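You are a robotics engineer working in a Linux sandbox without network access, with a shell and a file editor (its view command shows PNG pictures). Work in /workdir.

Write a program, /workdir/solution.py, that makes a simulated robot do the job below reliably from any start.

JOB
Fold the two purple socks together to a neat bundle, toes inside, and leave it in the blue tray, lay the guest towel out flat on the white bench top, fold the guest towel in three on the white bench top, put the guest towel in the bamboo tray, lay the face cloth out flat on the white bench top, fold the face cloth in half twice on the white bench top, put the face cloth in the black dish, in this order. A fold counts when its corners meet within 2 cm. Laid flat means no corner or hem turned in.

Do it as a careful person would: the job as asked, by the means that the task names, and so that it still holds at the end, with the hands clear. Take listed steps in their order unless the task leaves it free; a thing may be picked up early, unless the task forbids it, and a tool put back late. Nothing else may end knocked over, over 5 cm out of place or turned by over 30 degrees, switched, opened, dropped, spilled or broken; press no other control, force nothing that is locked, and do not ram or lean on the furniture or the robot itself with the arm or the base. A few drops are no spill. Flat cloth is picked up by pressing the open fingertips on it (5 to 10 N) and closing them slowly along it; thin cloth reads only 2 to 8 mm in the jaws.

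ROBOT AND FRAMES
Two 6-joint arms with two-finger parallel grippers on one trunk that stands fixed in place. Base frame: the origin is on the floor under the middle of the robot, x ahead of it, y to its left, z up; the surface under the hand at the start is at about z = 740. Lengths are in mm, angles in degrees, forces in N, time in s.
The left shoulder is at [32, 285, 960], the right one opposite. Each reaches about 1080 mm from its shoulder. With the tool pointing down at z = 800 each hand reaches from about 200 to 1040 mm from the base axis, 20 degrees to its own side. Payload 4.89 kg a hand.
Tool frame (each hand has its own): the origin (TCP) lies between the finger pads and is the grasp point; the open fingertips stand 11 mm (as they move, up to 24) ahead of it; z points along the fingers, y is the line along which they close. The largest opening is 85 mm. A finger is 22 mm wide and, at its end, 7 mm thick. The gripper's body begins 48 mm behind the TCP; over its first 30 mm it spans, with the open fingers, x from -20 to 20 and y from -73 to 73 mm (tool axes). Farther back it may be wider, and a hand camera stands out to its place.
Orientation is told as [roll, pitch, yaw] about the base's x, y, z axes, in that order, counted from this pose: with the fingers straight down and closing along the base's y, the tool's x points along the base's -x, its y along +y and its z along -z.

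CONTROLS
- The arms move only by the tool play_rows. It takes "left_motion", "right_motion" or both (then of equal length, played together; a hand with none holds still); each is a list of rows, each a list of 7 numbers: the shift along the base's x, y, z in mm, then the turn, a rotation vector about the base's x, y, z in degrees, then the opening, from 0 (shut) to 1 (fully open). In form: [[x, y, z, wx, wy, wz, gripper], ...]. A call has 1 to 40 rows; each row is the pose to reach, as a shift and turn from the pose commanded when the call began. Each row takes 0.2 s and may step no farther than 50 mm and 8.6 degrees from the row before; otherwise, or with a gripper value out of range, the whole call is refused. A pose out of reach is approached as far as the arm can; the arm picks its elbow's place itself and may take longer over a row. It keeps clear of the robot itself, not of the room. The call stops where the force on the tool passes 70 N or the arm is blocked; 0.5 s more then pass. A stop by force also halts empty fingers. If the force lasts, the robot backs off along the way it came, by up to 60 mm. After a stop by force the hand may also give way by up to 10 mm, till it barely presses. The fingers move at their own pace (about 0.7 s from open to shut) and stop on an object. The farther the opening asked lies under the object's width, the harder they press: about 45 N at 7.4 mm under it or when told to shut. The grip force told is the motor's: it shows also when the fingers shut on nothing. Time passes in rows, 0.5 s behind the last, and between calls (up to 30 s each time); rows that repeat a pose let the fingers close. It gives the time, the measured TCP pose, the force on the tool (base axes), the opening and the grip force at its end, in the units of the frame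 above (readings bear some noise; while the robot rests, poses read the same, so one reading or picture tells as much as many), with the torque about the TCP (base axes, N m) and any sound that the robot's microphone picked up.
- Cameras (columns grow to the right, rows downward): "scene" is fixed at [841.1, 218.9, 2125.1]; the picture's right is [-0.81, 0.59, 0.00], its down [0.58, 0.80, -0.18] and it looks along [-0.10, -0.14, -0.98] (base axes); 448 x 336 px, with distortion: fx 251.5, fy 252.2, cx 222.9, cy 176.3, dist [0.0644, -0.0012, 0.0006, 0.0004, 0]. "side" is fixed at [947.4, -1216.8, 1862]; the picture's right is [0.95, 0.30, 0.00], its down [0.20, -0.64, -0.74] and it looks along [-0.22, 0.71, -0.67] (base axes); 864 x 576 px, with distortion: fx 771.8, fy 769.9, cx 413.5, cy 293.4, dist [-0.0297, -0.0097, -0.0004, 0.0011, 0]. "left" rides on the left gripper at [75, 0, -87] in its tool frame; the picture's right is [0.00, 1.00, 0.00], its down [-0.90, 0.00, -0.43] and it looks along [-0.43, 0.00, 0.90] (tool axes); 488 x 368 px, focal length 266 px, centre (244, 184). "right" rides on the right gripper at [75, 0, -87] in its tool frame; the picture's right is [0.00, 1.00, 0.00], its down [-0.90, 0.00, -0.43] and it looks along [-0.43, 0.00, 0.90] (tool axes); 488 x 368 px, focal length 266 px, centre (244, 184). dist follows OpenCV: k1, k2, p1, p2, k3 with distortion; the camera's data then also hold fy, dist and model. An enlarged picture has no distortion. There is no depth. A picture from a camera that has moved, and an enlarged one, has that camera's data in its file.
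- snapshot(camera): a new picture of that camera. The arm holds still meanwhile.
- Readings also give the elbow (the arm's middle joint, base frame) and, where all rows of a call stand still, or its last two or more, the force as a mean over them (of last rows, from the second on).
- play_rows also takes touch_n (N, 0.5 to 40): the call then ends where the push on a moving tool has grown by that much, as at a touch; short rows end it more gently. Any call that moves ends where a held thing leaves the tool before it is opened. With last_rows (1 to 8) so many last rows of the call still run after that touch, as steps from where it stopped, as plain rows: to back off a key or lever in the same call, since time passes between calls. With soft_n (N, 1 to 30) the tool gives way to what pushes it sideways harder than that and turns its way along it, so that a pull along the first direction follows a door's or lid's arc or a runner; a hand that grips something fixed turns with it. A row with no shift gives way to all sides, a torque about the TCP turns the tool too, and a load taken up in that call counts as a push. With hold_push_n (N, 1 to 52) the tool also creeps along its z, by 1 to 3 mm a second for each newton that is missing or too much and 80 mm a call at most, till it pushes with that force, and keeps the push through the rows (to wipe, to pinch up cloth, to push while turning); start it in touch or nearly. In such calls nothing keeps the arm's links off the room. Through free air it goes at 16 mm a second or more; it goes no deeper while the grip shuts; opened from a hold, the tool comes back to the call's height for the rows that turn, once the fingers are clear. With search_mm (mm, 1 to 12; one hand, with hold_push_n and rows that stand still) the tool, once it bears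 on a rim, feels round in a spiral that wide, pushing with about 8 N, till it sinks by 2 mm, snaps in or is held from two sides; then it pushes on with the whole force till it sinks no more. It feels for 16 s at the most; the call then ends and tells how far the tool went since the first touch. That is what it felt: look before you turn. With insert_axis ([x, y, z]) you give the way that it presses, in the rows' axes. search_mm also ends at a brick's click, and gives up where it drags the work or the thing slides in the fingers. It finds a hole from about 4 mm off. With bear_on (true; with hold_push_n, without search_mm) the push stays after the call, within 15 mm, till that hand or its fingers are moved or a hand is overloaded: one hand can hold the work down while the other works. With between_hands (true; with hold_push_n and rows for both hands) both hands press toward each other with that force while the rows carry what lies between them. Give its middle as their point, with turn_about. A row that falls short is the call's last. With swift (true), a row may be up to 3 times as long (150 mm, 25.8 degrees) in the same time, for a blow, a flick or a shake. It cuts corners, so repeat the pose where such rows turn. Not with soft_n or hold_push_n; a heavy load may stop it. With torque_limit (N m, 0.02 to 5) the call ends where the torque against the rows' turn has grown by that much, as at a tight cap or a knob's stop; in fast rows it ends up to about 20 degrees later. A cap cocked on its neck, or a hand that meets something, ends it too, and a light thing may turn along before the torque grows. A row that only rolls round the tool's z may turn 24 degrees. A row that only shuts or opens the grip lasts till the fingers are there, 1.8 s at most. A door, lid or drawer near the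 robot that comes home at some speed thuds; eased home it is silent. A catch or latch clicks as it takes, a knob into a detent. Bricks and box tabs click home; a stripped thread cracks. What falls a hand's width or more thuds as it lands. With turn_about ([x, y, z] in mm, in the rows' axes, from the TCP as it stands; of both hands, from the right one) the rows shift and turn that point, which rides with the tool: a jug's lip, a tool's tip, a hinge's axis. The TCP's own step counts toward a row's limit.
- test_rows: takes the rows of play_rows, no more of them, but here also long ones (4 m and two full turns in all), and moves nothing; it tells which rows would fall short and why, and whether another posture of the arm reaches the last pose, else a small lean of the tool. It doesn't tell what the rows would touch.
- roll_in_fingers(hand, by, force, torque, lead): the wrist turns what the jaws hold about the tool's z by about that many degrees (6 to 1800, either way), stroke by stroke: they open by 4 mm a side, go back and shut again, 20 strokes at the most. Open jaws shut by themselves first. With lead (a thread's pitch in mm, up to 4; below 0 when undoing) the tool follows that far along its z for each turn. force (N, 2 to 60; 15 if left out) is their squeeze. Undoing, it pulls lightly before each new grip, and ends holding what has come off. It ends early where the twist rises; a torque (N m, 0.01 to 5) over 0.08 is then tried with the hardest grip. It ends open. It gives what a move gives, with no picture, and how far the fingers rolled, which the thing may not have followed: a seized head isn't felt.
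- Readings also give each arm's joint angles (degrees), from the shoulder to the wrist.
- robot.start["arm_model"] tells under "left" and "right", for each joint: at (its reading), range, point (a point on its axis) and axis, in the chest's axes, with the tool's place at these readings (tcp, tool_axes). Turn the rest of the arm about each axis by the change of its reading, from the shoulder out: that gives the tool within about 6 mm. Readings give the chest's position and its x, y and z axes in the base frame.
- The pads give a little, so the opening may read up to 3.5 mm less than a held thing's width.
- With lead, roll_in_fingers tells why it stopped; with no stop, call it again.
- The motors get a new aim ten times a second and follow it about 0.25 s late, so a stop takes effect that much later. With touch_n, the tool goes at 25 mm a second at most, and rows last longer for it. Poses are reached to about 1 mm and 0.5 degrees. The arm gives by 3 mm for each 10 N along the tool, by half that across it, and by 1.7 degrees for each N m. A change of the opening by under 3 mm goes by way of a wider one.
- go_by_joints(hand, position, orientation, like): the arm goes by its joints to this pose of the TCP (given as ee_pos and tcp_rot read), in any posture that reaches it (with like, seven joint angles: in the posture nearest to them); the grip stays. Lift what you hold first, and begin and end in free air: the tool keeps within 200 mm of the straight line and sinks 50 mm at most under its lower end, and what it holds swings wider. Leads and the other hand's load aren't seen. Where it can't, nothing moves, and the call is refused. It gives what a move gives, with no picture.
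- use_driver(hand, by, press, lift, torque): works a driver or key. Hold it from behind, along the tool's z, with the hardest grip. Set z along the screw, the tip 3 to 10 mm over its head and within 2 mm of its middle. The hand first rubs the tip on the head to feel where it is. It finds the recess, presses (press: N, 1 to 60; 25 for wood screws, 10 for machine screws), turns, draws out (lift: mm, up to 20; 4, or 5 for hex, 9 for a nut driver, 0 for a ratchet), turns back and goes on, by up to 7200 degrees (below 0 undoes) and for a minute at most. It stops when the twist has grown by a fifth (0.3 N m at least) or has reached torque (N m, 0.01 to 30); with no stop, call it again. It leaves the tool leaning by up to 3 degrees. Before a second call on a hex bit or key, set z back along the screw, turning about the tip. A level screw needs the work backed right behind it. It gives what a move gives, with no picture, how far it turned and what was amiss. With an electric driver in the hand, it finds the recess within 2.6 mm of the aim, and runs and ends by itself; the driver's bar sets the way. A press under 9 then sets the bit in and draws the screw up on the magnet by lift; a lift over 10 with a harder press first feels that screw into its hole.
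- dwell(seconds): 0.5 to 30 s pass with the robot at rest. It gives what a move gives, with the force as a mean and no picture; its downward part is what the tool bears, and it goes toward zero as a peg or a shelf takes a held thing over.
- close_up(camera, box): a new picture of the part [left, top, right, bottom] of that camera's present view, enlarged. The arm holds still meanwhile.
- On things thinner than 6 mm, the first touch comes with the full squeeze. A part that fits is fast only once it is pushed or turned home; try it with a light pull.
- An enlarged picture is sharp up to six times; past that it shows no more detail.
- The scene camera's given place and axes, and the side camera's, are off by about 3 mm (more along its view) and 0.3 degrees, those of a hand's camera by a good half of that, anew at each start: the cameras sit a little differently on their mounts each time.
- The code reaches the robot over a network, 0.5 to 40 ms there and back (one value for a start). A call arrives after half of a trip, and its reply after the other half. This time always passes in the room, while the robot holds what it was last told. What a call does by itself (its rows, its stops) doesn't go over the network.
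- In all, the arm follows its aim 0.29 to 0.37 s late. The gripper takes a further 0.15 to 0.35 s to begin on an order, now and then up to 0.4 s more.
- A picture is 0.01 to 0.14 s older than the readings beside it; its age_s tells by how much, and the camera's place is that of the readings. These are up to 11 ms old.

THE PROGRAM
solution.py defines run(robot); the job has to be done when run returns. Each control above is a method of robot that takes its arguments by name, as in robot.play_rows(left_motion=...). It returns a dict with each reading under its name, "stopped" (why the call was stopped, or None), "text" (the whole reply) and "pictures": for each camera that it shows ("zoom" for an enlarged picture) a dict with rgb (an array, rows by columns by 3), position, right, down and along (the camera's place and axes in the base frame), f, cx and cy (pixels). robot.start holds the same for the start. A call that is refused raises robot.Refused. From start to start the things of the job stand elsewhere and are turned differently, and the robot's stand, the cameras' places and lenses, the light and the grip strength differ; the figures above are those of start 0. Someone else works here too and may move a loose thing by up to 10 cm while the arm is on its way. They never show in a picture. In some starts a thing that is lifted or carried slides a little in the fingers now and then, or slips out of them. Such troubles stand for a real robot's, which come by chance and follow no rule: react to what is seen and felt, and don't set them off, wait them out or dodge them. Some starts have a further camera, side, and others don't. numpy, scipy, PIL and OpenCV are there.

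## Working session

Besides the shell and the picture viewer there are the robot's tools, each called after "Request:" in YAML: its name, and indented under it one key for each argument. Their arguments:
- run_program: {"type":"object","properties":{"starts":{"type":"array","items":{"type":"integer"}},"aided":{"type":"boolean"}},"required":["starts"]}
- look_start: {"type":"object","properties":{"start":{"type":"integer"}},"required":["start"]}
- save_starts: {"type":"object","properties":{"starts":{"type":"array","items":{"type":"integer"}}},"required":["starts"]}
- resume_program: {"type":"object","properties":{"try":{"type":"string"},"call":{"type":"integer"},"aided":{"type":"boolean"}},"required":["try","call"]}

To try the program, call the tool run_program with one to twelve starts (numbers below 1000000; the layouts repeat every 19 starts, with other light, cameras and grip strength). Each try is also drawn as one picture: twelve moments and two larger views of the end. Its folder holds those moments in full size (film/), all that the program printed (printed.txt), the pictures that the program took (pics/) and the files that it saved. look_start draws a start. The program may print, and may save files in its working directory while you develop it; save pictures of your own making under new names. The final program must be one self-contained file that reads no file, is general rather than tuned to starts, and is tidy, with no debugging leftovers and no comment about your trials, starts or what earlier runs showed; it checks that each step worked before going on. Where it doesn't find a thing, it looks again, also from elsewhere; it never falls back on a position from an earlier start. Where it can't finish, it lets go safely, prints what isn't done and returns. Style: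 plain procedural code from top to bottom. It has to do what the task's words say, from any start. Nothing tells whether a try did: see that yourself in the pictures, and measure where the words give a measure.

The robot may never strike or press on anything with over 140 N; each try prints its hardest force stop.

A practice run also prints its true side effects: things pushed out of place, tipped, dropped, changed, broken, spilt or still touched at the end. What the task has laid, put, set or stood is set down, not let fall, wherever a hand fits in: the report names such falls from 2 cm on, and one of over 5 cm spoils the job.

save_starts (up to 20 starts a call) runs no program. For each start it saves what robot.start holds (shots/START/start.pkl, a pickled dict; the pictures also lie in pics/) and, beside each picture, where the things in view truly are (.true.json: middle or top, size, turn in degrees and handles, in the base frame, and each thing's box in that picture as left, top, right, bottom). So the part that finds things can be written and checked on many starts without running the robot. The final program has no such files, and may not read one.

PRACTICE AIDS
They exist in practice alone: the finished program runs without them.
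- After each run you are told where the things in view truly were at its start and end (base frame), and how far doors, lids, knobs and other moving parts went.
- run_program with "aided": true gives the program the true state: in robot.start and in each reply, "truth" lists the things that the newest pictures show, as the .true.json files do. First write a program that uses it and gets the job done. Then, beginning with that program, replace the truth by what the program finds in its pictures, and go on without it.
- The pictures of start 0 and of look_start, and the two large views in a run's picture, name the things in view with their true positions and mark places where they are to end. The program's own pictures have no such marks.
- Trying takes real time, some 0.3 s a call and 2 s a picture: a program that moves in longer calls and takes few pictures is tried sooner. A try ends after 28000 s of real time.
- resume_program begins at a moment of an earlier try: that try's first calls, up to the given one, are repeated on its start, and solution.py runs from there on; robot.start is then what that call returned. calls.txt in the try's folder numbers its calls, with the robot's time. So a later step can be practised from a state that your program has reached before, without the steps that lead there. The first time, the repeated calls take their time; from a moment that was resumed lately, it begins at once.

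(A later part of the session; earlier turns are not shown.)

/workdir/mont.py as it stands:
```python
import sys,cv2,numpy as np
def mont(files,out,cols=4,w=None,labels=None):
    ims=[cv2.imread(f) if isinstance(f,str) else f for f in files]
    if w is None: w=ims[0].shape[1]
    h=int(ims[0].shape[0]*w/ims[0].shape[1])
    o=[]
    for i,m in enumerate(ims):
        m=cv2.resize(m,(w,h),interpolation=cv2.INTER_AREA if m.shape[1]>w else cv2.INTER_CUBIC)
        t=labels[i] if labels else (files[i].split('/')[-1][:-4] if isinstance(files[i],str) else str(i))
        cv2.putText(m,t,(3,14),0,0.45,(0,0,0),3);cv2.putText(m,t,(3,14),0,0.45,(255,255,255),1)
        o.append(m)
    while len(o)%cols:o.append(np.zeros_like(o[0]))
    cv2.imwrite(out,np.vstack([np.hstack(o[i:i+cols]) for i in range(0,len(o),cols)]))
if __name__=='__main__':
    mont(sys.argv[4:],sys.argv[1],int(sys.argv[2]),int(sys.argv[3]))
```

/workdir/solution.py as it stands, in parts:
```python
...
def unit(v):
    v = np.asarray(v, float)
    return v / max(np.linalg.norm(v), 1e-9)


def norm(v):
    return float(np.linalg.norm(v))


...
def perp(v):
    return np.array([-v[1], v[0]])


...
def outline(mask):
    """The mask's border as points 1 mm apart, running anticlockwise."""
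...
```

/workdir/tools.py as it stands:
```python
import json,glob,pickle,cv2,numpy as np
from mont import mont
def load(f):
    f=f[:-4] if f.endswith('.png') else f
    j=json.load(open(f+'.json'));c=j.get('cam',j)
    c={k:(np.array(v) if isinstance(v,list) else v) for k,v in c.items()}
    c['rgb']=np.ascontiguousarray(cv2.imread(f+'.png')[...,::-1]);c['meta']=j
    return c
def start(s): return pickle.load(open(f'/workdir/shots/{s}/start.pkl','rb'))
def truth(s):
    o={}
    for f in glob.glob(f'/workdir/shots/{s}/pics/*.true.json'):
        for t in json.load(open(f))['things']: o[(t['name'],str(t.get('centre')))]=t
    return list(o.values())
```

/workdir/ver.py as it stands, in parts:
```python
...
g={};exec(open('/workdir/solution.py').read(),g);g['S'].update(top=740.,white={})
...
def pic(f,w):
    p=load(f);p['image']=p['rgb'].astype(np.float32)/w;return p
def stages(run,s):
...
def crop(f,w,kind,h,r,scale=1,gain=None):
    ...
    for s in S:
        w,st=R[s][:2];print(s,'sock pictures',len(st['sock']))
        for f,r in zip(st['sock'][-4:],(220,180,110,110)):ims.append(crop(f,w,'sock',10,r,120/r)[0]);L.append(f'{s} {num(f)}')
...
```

View /workdir/v/026_socks_s.png

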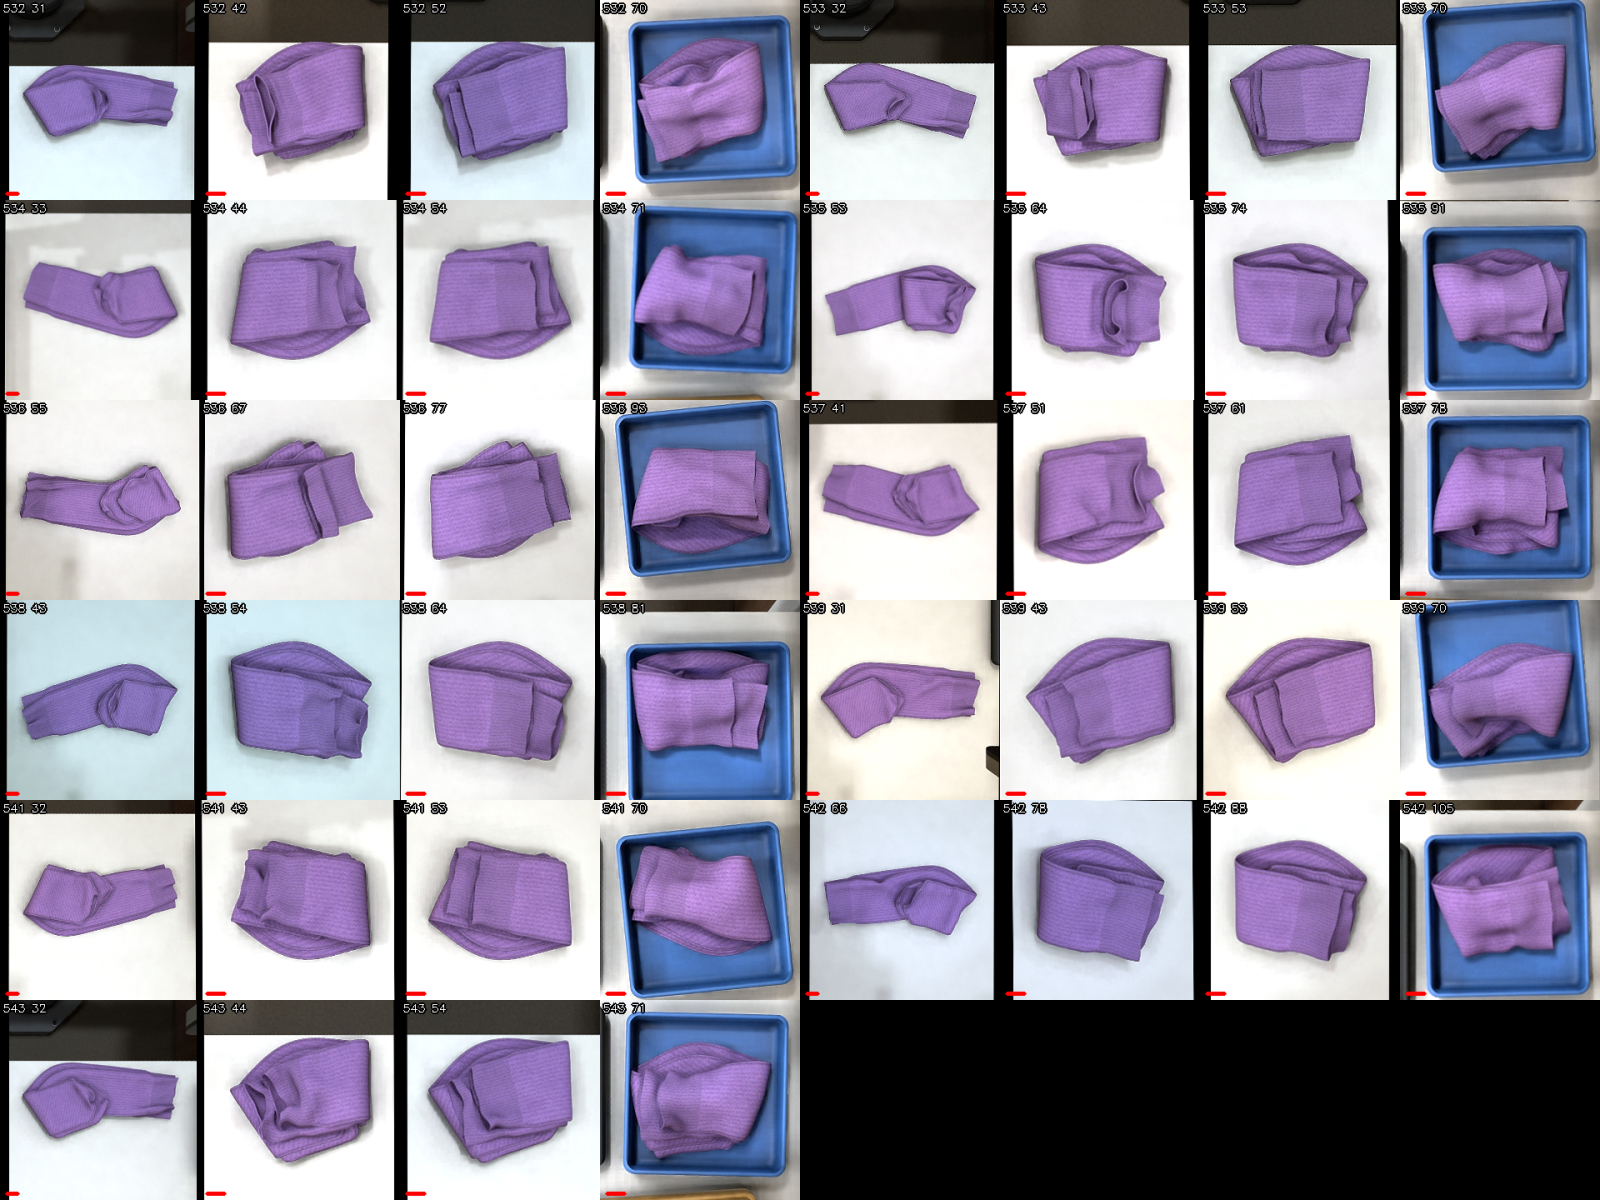

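View /workdir/v/026_towel_stages.png

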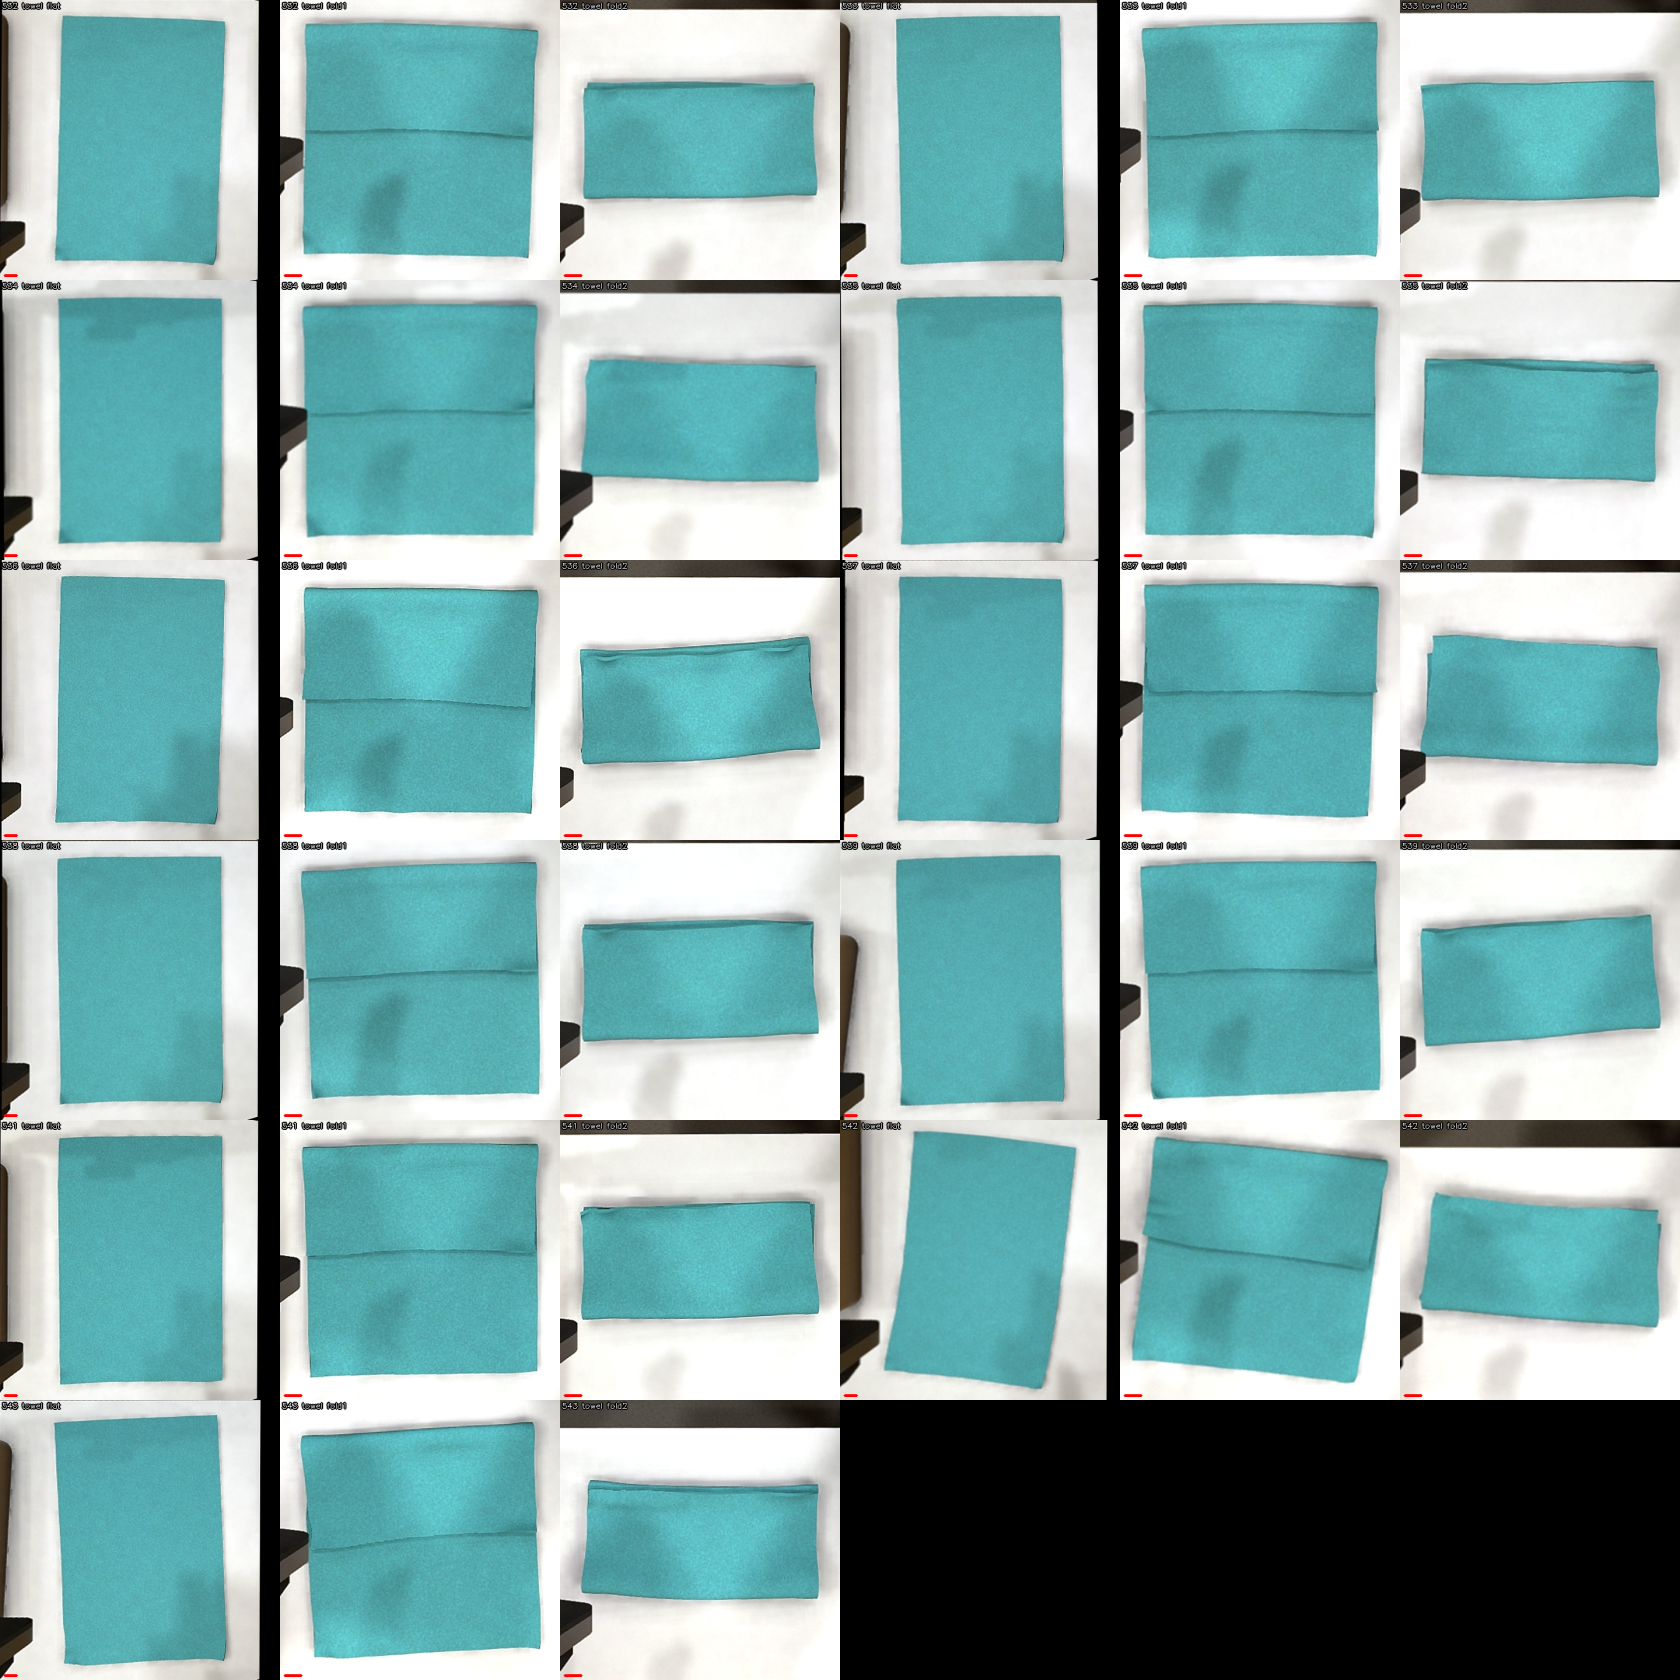

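View /workdir/v/026_towel_tray_s.png

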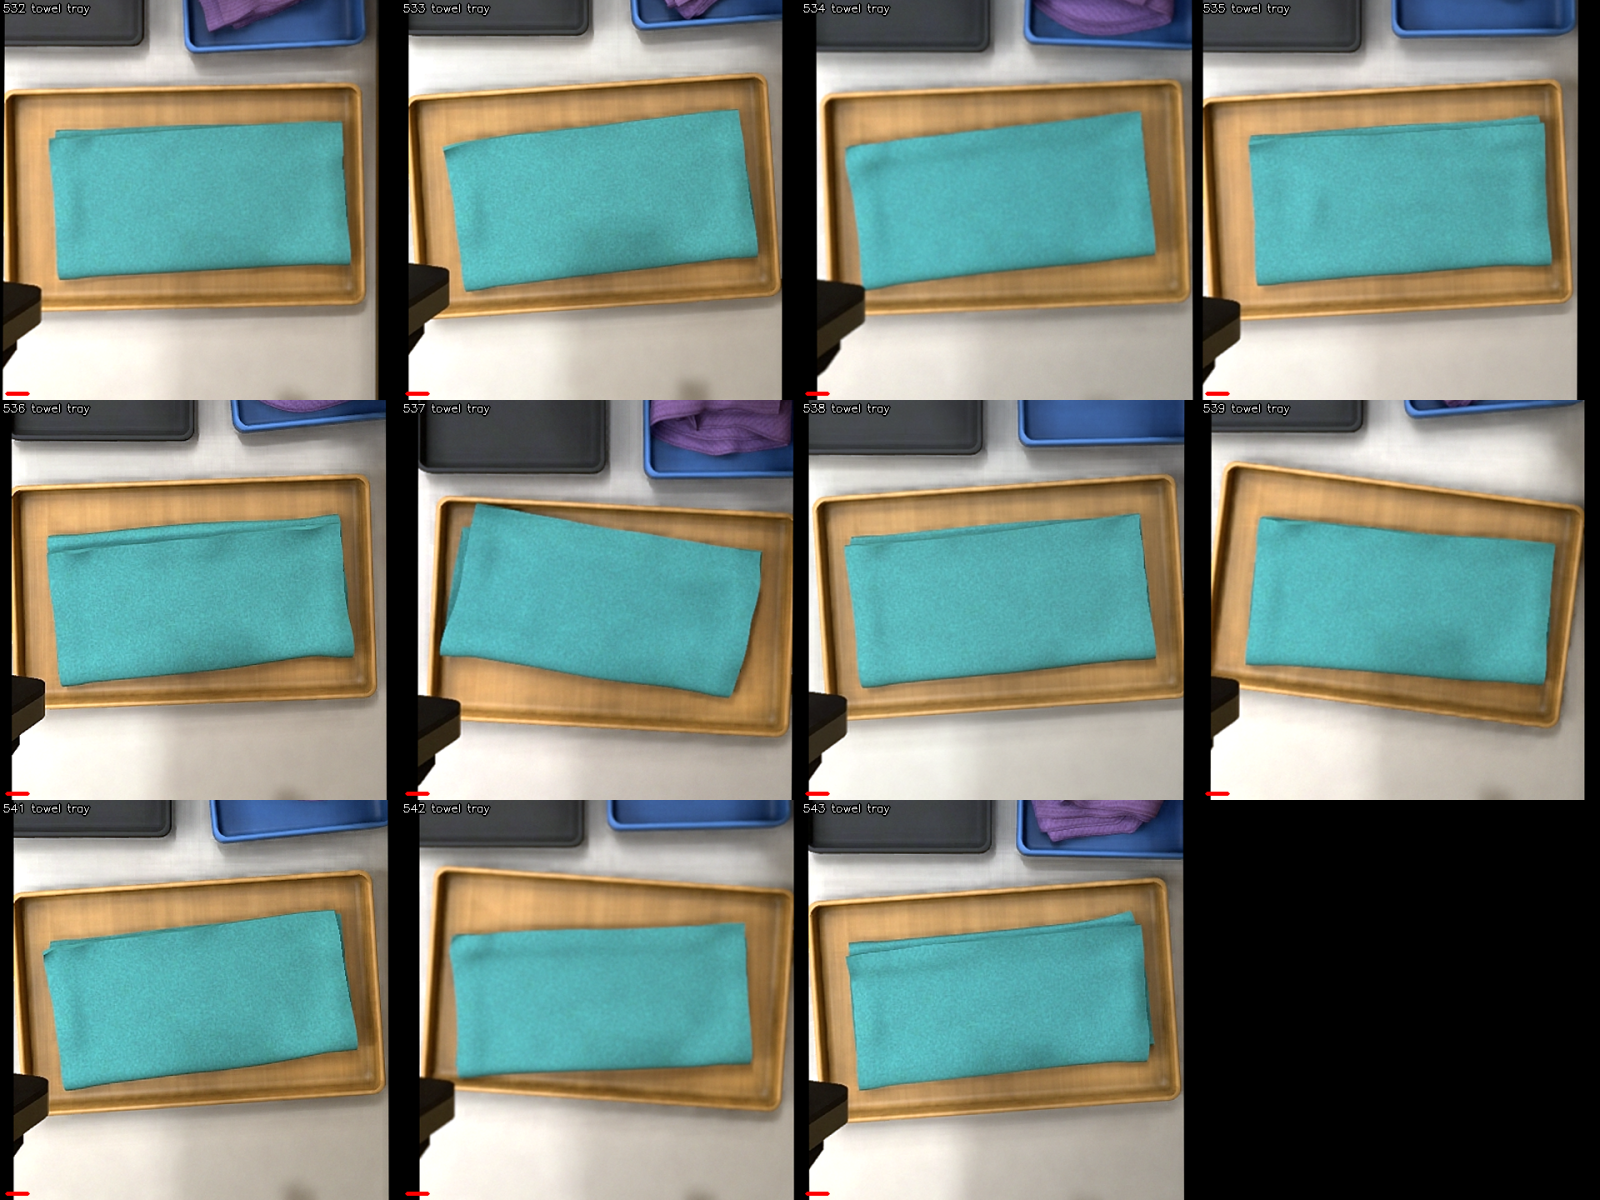

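View /workdir/v/026_cloth_stages.png

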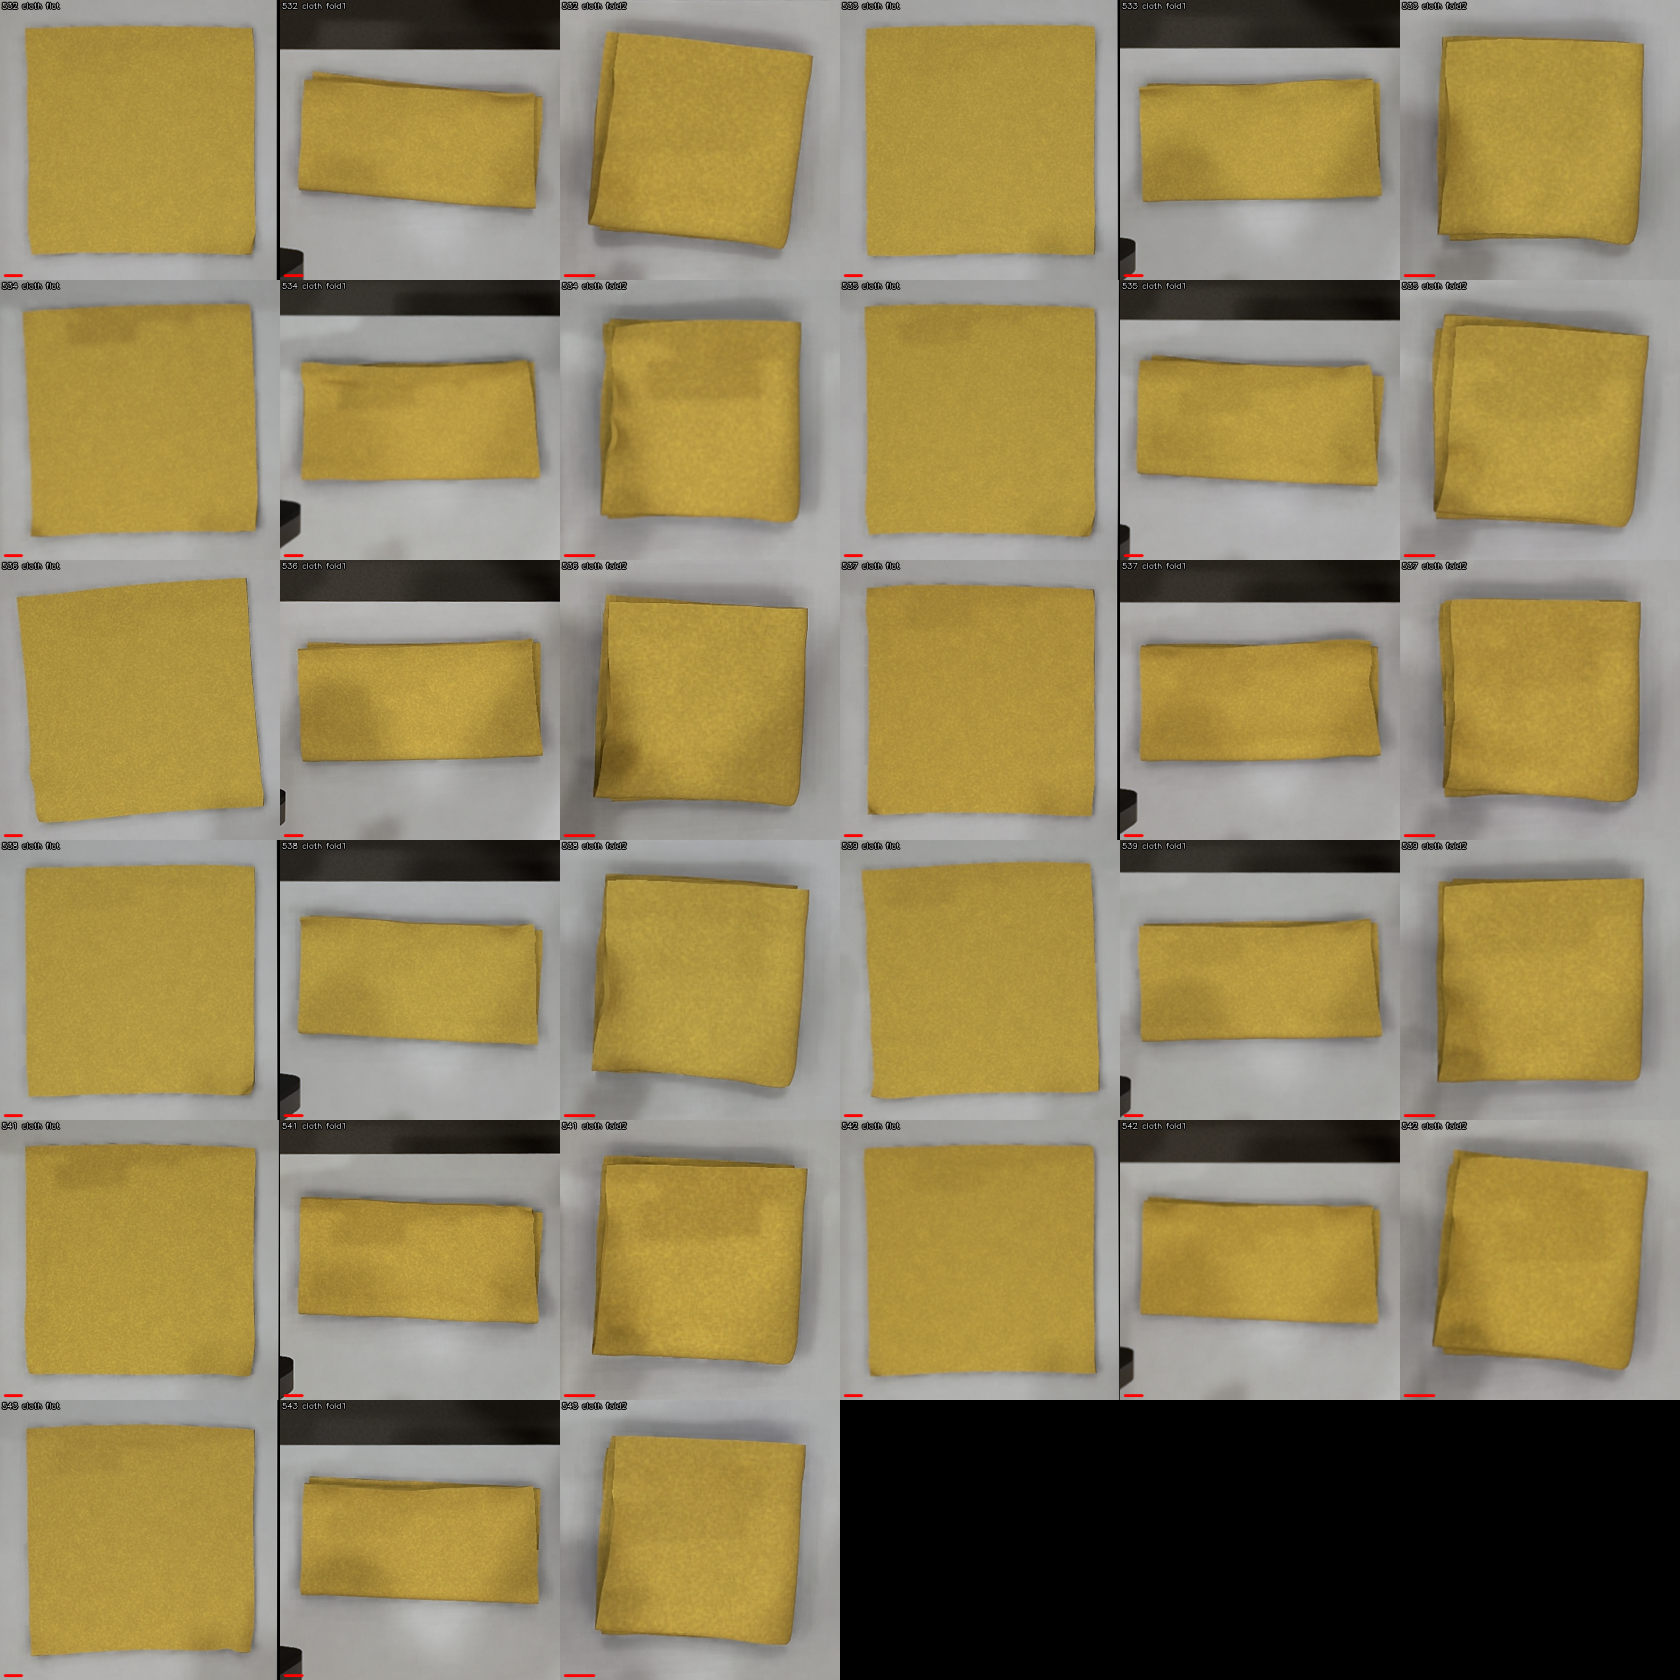

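View /workdir/v/026_cloth_tray_s.png

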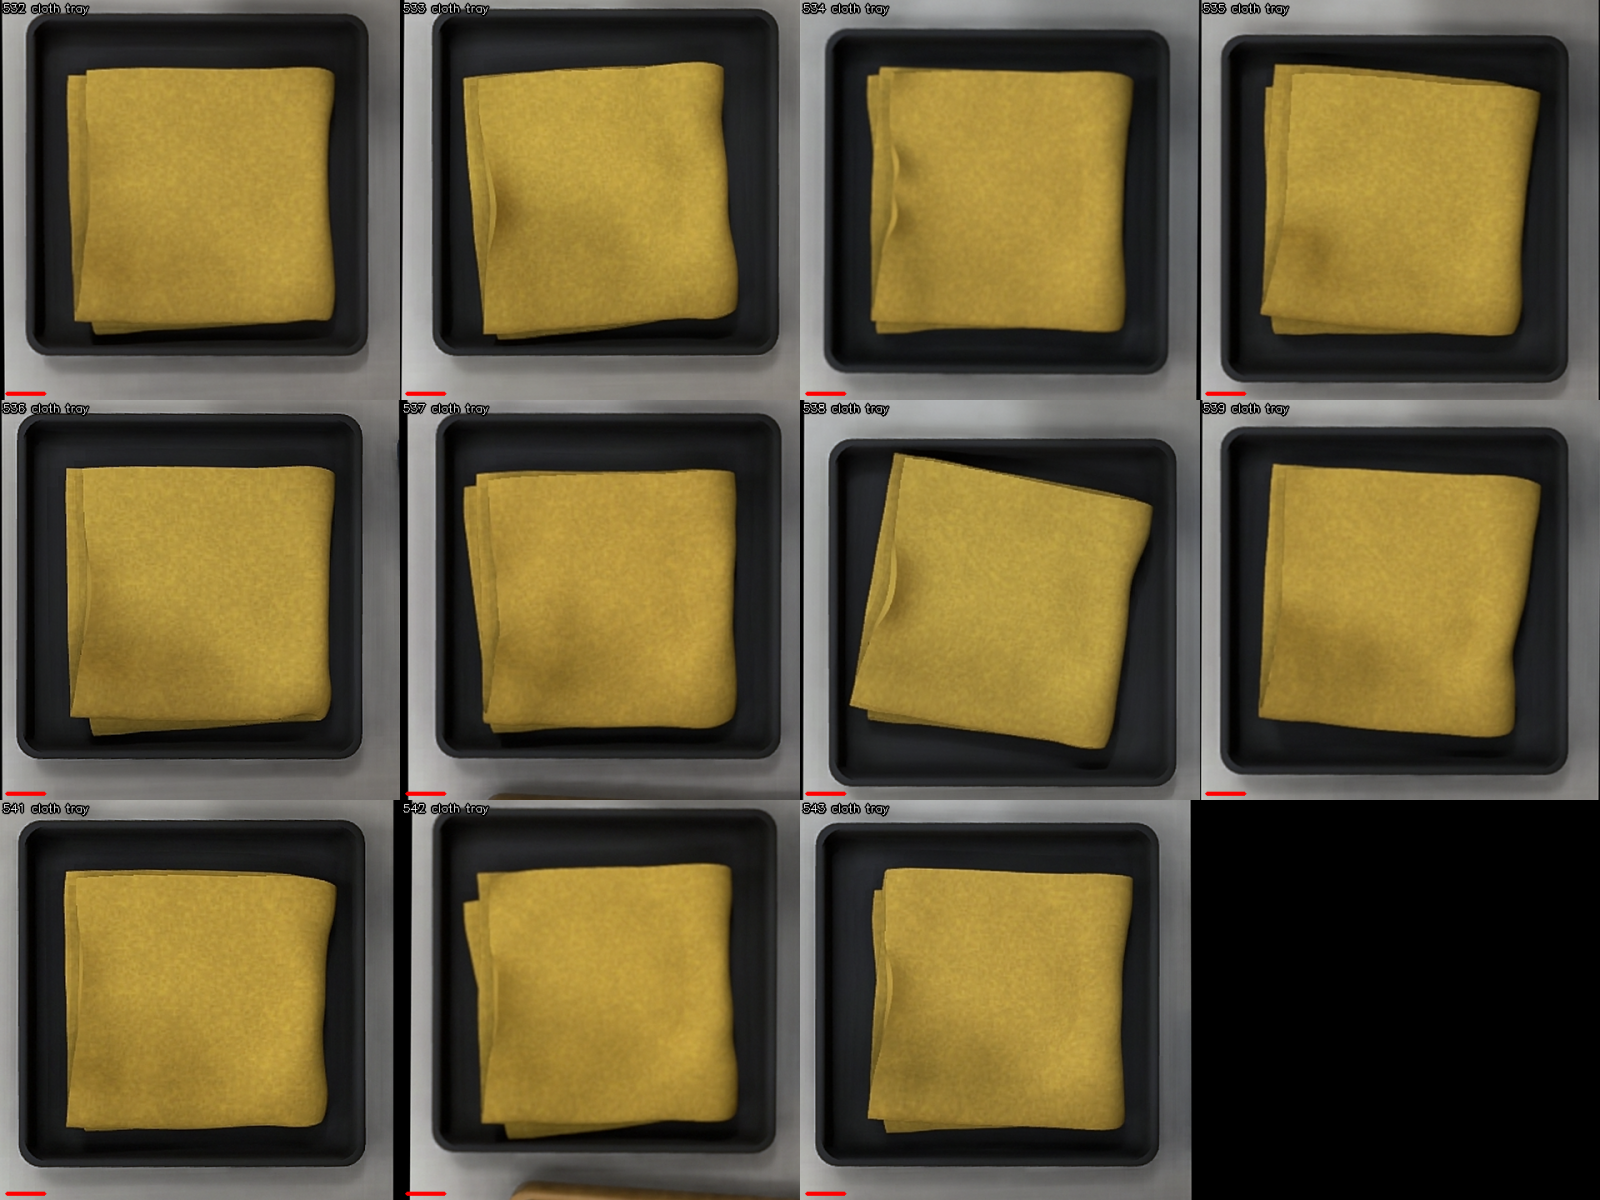

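View /workdir/runs/026_start540/film.png

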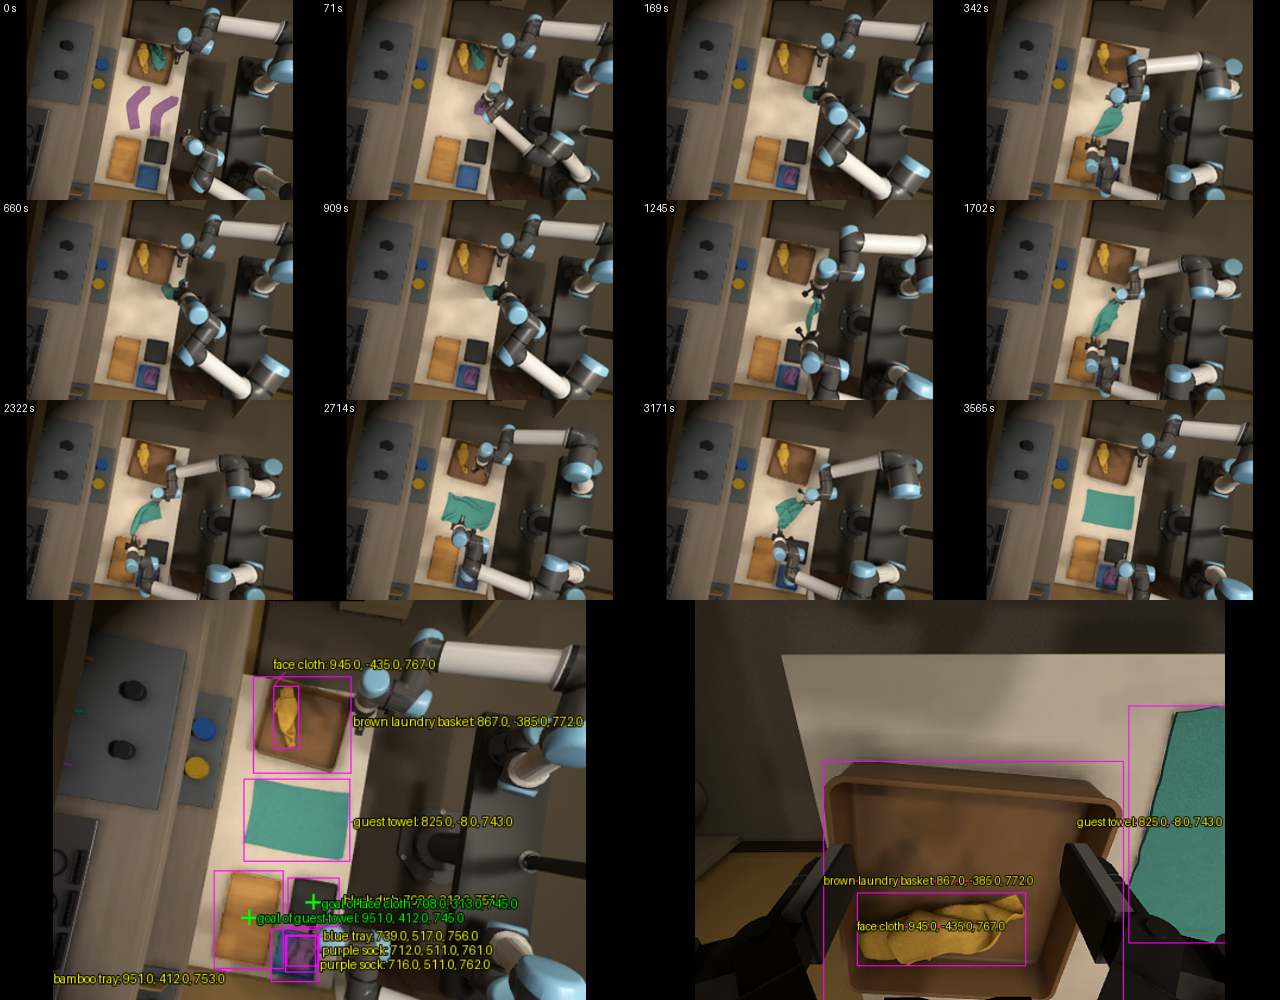

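```bash
cd /workdir && cat > m7.py <<'E'
from ver import *
R=pickle.load(open('/tmp/R026.pkl','rb'))
def ortho(p,c,r,scale,h):
    n=int(2*r*scale);xs=c[0]+(np.arange(n)-n/2)/scale;ys=c[1]+(np.arange(n)-n/2)/scale
    uv=g['project'](p,np.stack([*np.meshgrid(xs,ys,indexing='ij'),np.full((n,n),740.+h)],-1)).astype(np.float32)
    o=np.ascontiguousarray(np.clip(cv2.remap(p['image'],uv[...,0],uv[...,1],cv2.INTER_CUBIC)*250,0,255).astype(np.uint8)[...,::-1])
    cv2.line(o,(8,n-8),(8+int(20*scale),n-8),(0,0,255),3);return o
ims=[];L=[]
for s,kind,i,h,d in ((537,'towel',2,6,(-1,-1)),(537,'towel',3,14,(-1,-1)),(542,'towel',2,6,(-1,1)),(536,'towel',3,14,(-1,-1)),(535,'cloth',1,4,(-1,1)),(542,'cloth',3,15,(-1,-1))):
    w,st=R[s][:2];p=pic(st[kind][i],w);P=g['points_of'](g['blobs'](g['colour_mask'](g['top_view'](p,h),kind),1500)[0])
    c=P[np.argmax(P@np.array(d))]+[8,0];ims.append(ortho(p,c,40,6,h));L.append(f'{s} {kind} stage{i}')
    v=np.array(p['position'])-[*c,740+h];print(s,kind,i,'corner',c,'apparent shift per mm of height (x,y)',np.round(-v[:2]/v[2],2))
mont(ims,'v/026_meas.png',3,480,L)
E
python m7.py; sed -n '/^def fold_hem/,/^def do_socks/p' solution.py
```

```text
537 towel 2 corner [ 662. -133.] apparent shift per mm of height (x,y) [ 0.09 -0.26]
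537 towel 3 corner [833. 284.] apparent shift per mm of height (x,y) [-0.02 -0.24]
542 towel 2 corner [661. 124.] apparent shift per mm of height (x,y) [0.13 0.28]
536 towel 3 corner [900. 263.] apparent shift per mm of height (x,y) [ 0.12 -0.29]
535 cloth 1 corner [652. 130.] apparent shift per mm of height (x,y) [0.07 0.28]
542 cloth 3 corner [657. 246.] apparent shift per mm of height (x,y) [-0.15 -0.2 ]
def fold_hem(ends, marks, under, pull=0):
    """Both hands take a hem next to its ends, the left one first, and lay these on the marks."""
    along, onto = unit(ends[1] - ends[0]), unit(marks[1] - marks[0])
    sign = np.sign(perp(along) @ np.mean(marks - ends, 0))
    half = norm(ends[1] - ends[0]) / 2 - 20
    grips = {hand: edge_grip(ends.mean(0) - SIDE[hand] * half * along, sign * perp(along), -90 * SIDE[hand]) for hand in HANDS}
    targets = {hand: (marks.mean(0) - SIDE[hand] * (half - 1) * onto - sign * perp(along) * pull, sign * perp(onto)) for hand in HANDS}
    fold(grips, targets, under, pull)


def measure(kind, middle, size, slack, level):
    """Look at a folded cloth. A layer that misses its mark changes the length of a side, so check all four; its mask."""
    mask = look_over(kind, middle, vec(size) / 2 + 35, level)
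    spans = spans_of(mask)
    check(np.all(np.abs(spans.T - size) < slack) and mask.sum() > 0.85 * np.prod(size_of(box_of(mask))), 'the corners do not meet')
    check(stray_edges(S['view'], mask, kind) < 15, 'a hem is turned back or falls short')
    return mask


def fold_in_three(corners):
    """Lay the near third on the middle one, then the far third on both; the stack's corners."""
    near, far = corners
    along, pull = unit(np.mean(far - near, 0)), max(0, far[:, 0].max() - 950)
    fold_hem(near, near + (far - near) * 2 / 3, 3, pull)
    near, far = box_of(measure('towel', far.mean(0) - along * (pull + 140), (276, 282), (10, 14), 6))
    fold_hem(far, near - along * 12, 8)
    third = norm(np.mean(far - near, 0)) / 2 + 1
    return box_of(measure('towel', near.mean(0) + along * 70, (third, 284), (7.5, 14), 10))


def fold_in_four(corners):
    """Lay the far half on the near one, then the left half on the right one; the stack's corners."""
    near, far = corners
    along = unit(np.mean(far - near, 0))
    # Set a little to the right, the upper layer makes up for its shorter way round the second fold.
    fold_hem(far, near - np.outer((3, 9), along) - perp(along) * 7, 3)
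    box = box_of(measure('cloth', near.mean(0) + along * 67, (133.5, 272), (7, 12), 6))
    left, right = box.mean(0)
    inward = unit(right - left)
    fold({'left': edge_grip(left, inward, 0, 2)}, {'left': (right - inward - perp(inward) * 4, inward)}, 22, release=45, back=30)
    return box_of(measure('cloth', right - inward * 68, (137, 137), 9, 12))


def line_up(grips, spot, along):
    """Both hands move the folded towel to a spot before its tray; then the right one lets go."""
    spots, yaw = {'left': spot, 'right': spot - along * norm(tip_of('left') - tip_of('right'))}, nearest_yaw(along, 0)
    carry({hand: [tip_at(hand, tip_of(hand)[:2], 32, grips[hand]['yaw']), tip_at(hand, spots[hand], 32, yaw),
                  tip_at(hand, spots[hand], 14, yaw)] for hand in HANDS}, 22)
    let_go({'right': -along * 30}, 46)


def stow(kind, box):
    """Draw a folded stack by its left end over the rim into its tray. It stays low, so that its layers keep their places."""
    name = TRAYS[kind]
    layers, opening, depth, high, size = {'towel': (3, 46, 104, 76, (139, 284)), 'cloth': (4, 40, 60, 47, (137, 137))}[kind]
    survey(['left'])
    ends = dict(zip(HANDS, box.mean(0)))
    grips = {hand: edge_grip(ends[hand], unit(ends[OTHER[hand]] - ends[hand]), 0, layers, opening)
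             for hand in (HANDS if kind == 'towel' else ['left'])}
    # The stack trails toward the robot, so aim a little beyond the tray's middle.
    middle, along = S[name]['middle'] + [6, 0], toward(S[name]['turn'] + 90)
    entry, goal = middle - along * (BOXES[name][1] / 2 + 70), middle + along * depth
    pinch(grips)
    if 'right' in grips:
        line_up(grips, entry - along * 25, along)
    yaw, lean = nearest_yaw(along, 0), along * 24
    way = [(tip_of('left')[:2], high / 2, here('left')[3], lean * 0.3), (entry, high, yaw, lean), (goal - along * 58, high, yaw, lean),
           (goal, 27, yaw, lean * (goal[1] > 450))]
    carry({'left': [tip_at('left', *point) for point in way]}, [20, 26, 26, 14])
    let_go({'left': along * 5}, 55, 25)
    survey(['left'])
    mask = measure(kind, middle, size, 12, 17)
    check(share_in(mask, name) > 0.97, 'it is not in the ' + name)


# ---------------------------------------------------------------- the job

def do_socks():
```

View /workdir/v/026_meas.png

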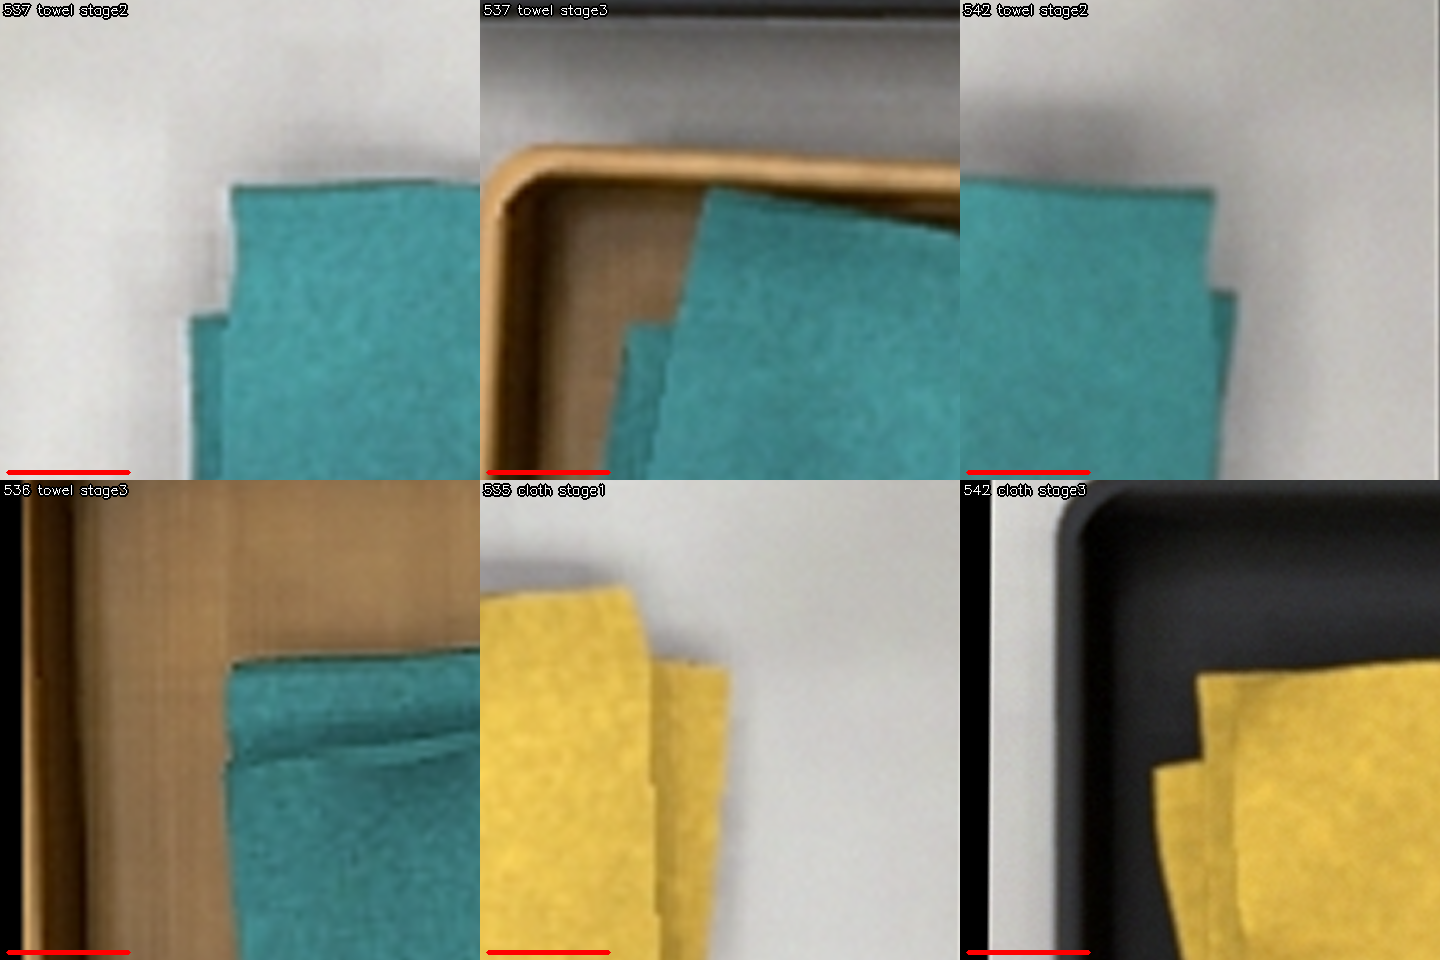

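```bash
cd /workdir && cat > gap.py <<'E'
def corner_gap(mask):
    """How far apart the corners of two layers are, where they leave a notch in the outline."""
    line = max(cv2.findContours(mask.astype(np.uint8), cv2.RETR_EXTERNAL, cv2.CHAIN_APPROX_NONE)[0], key=len)[:, 0]
    tips = np.sort(cv2.convexHull(line, returnPoints=False).ravel())
    gaps = [0]
    for first, last in zip(tips, np.append(tips[1:], tips[0] + len(line))):
        part = line[np.arange(first, last + 1) % len(line)] - line[first]
        if np.abs(part @ perp(unit(part[-1]))).max() > 0.17 * norm(part[-1]):
            gaps.append(norm(part[-1]))
    return max(gaps)
E
cat > m8.py <<'E'
from ver import *
exec(open('gap.py').read(),g)
out=[]
for run,SS in (('018',range(419,431)),('020',range(507,519)),('021',range(519,526)),('026',[s for s in range(532,544) if s!=540])):
    for s in SS:
        try:w,st=stages(run,s)[:2]
        except Exception as e:print('skip',run,s,repr(e));continue
        for kind,H in(('towel',(2,6,10,17)),('cloth',(2,6,12,17))):
            for i in (1,2,3):
                m=g['blobs'](g['colour_mask'](g['top_view'](pic(st[kind][i],w),H[i]),kind),1500)[0]
                out.append((round(g['corner_gap'](m),1),s,kind,i,st[kind][i],w,H[i]))
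out.sort(key=lambda r:-r[0]);print(len(out),'pictures')
for r in out[:20]:print(r[:4])
RR={'towel':(0,170,170,170),'cloth':(0,160,95,95)}
mont([crop(r[4],r[5],r[2],r[6],RR[r[2]][r[3]],240/RR[r[2]][r[3]])[0] for r in out[:8]],'v/gap.png',4,480,[str(r[:4]) for r in out[:8]])
E
timeout 200 python m8.py; grep -n "time_left\|TIME_LIMIT" solution.py
```

```text
252 pictures
(24.2, 537, 'towel', 3)
(23.1, 537, 'towel', 2)
(21.3, 429, 'cloth', 2)
(21.0, 429, 'cloth', 3)
(20.6, 535, 'cloth', 1)
(19.3, 428, 'cloth', 3)
(18.8, 425, 'towel', 2)
(18.4, 523, 'towel', 3)
(17.9, 522, 'cloth', 3)
(17.5, 520, 'cloth', 2)
(17.5, 525, 'towel', 3)
(17.2, 421, 'towel', 3)
(17.1, 425, 'towel', 3)
(16.8, 421, 'cloth', 3)
(16.5, 512, 'towel', 3)
(16.4, 523, 'cloth', 3)
(16.3, 542, 'towel', 2)
(16.2, 522, 'cloth', 1)
(15.8, 511, 'cloth', 1)
(15.7, 542, 'cloth', 3)
15:TIME_LIMIT = 3500
43:def time_left():
44:    return S['reply']['time_s'] < TIME_LIMIT
1171:    while time_left():
1301:        if not time_left():
```

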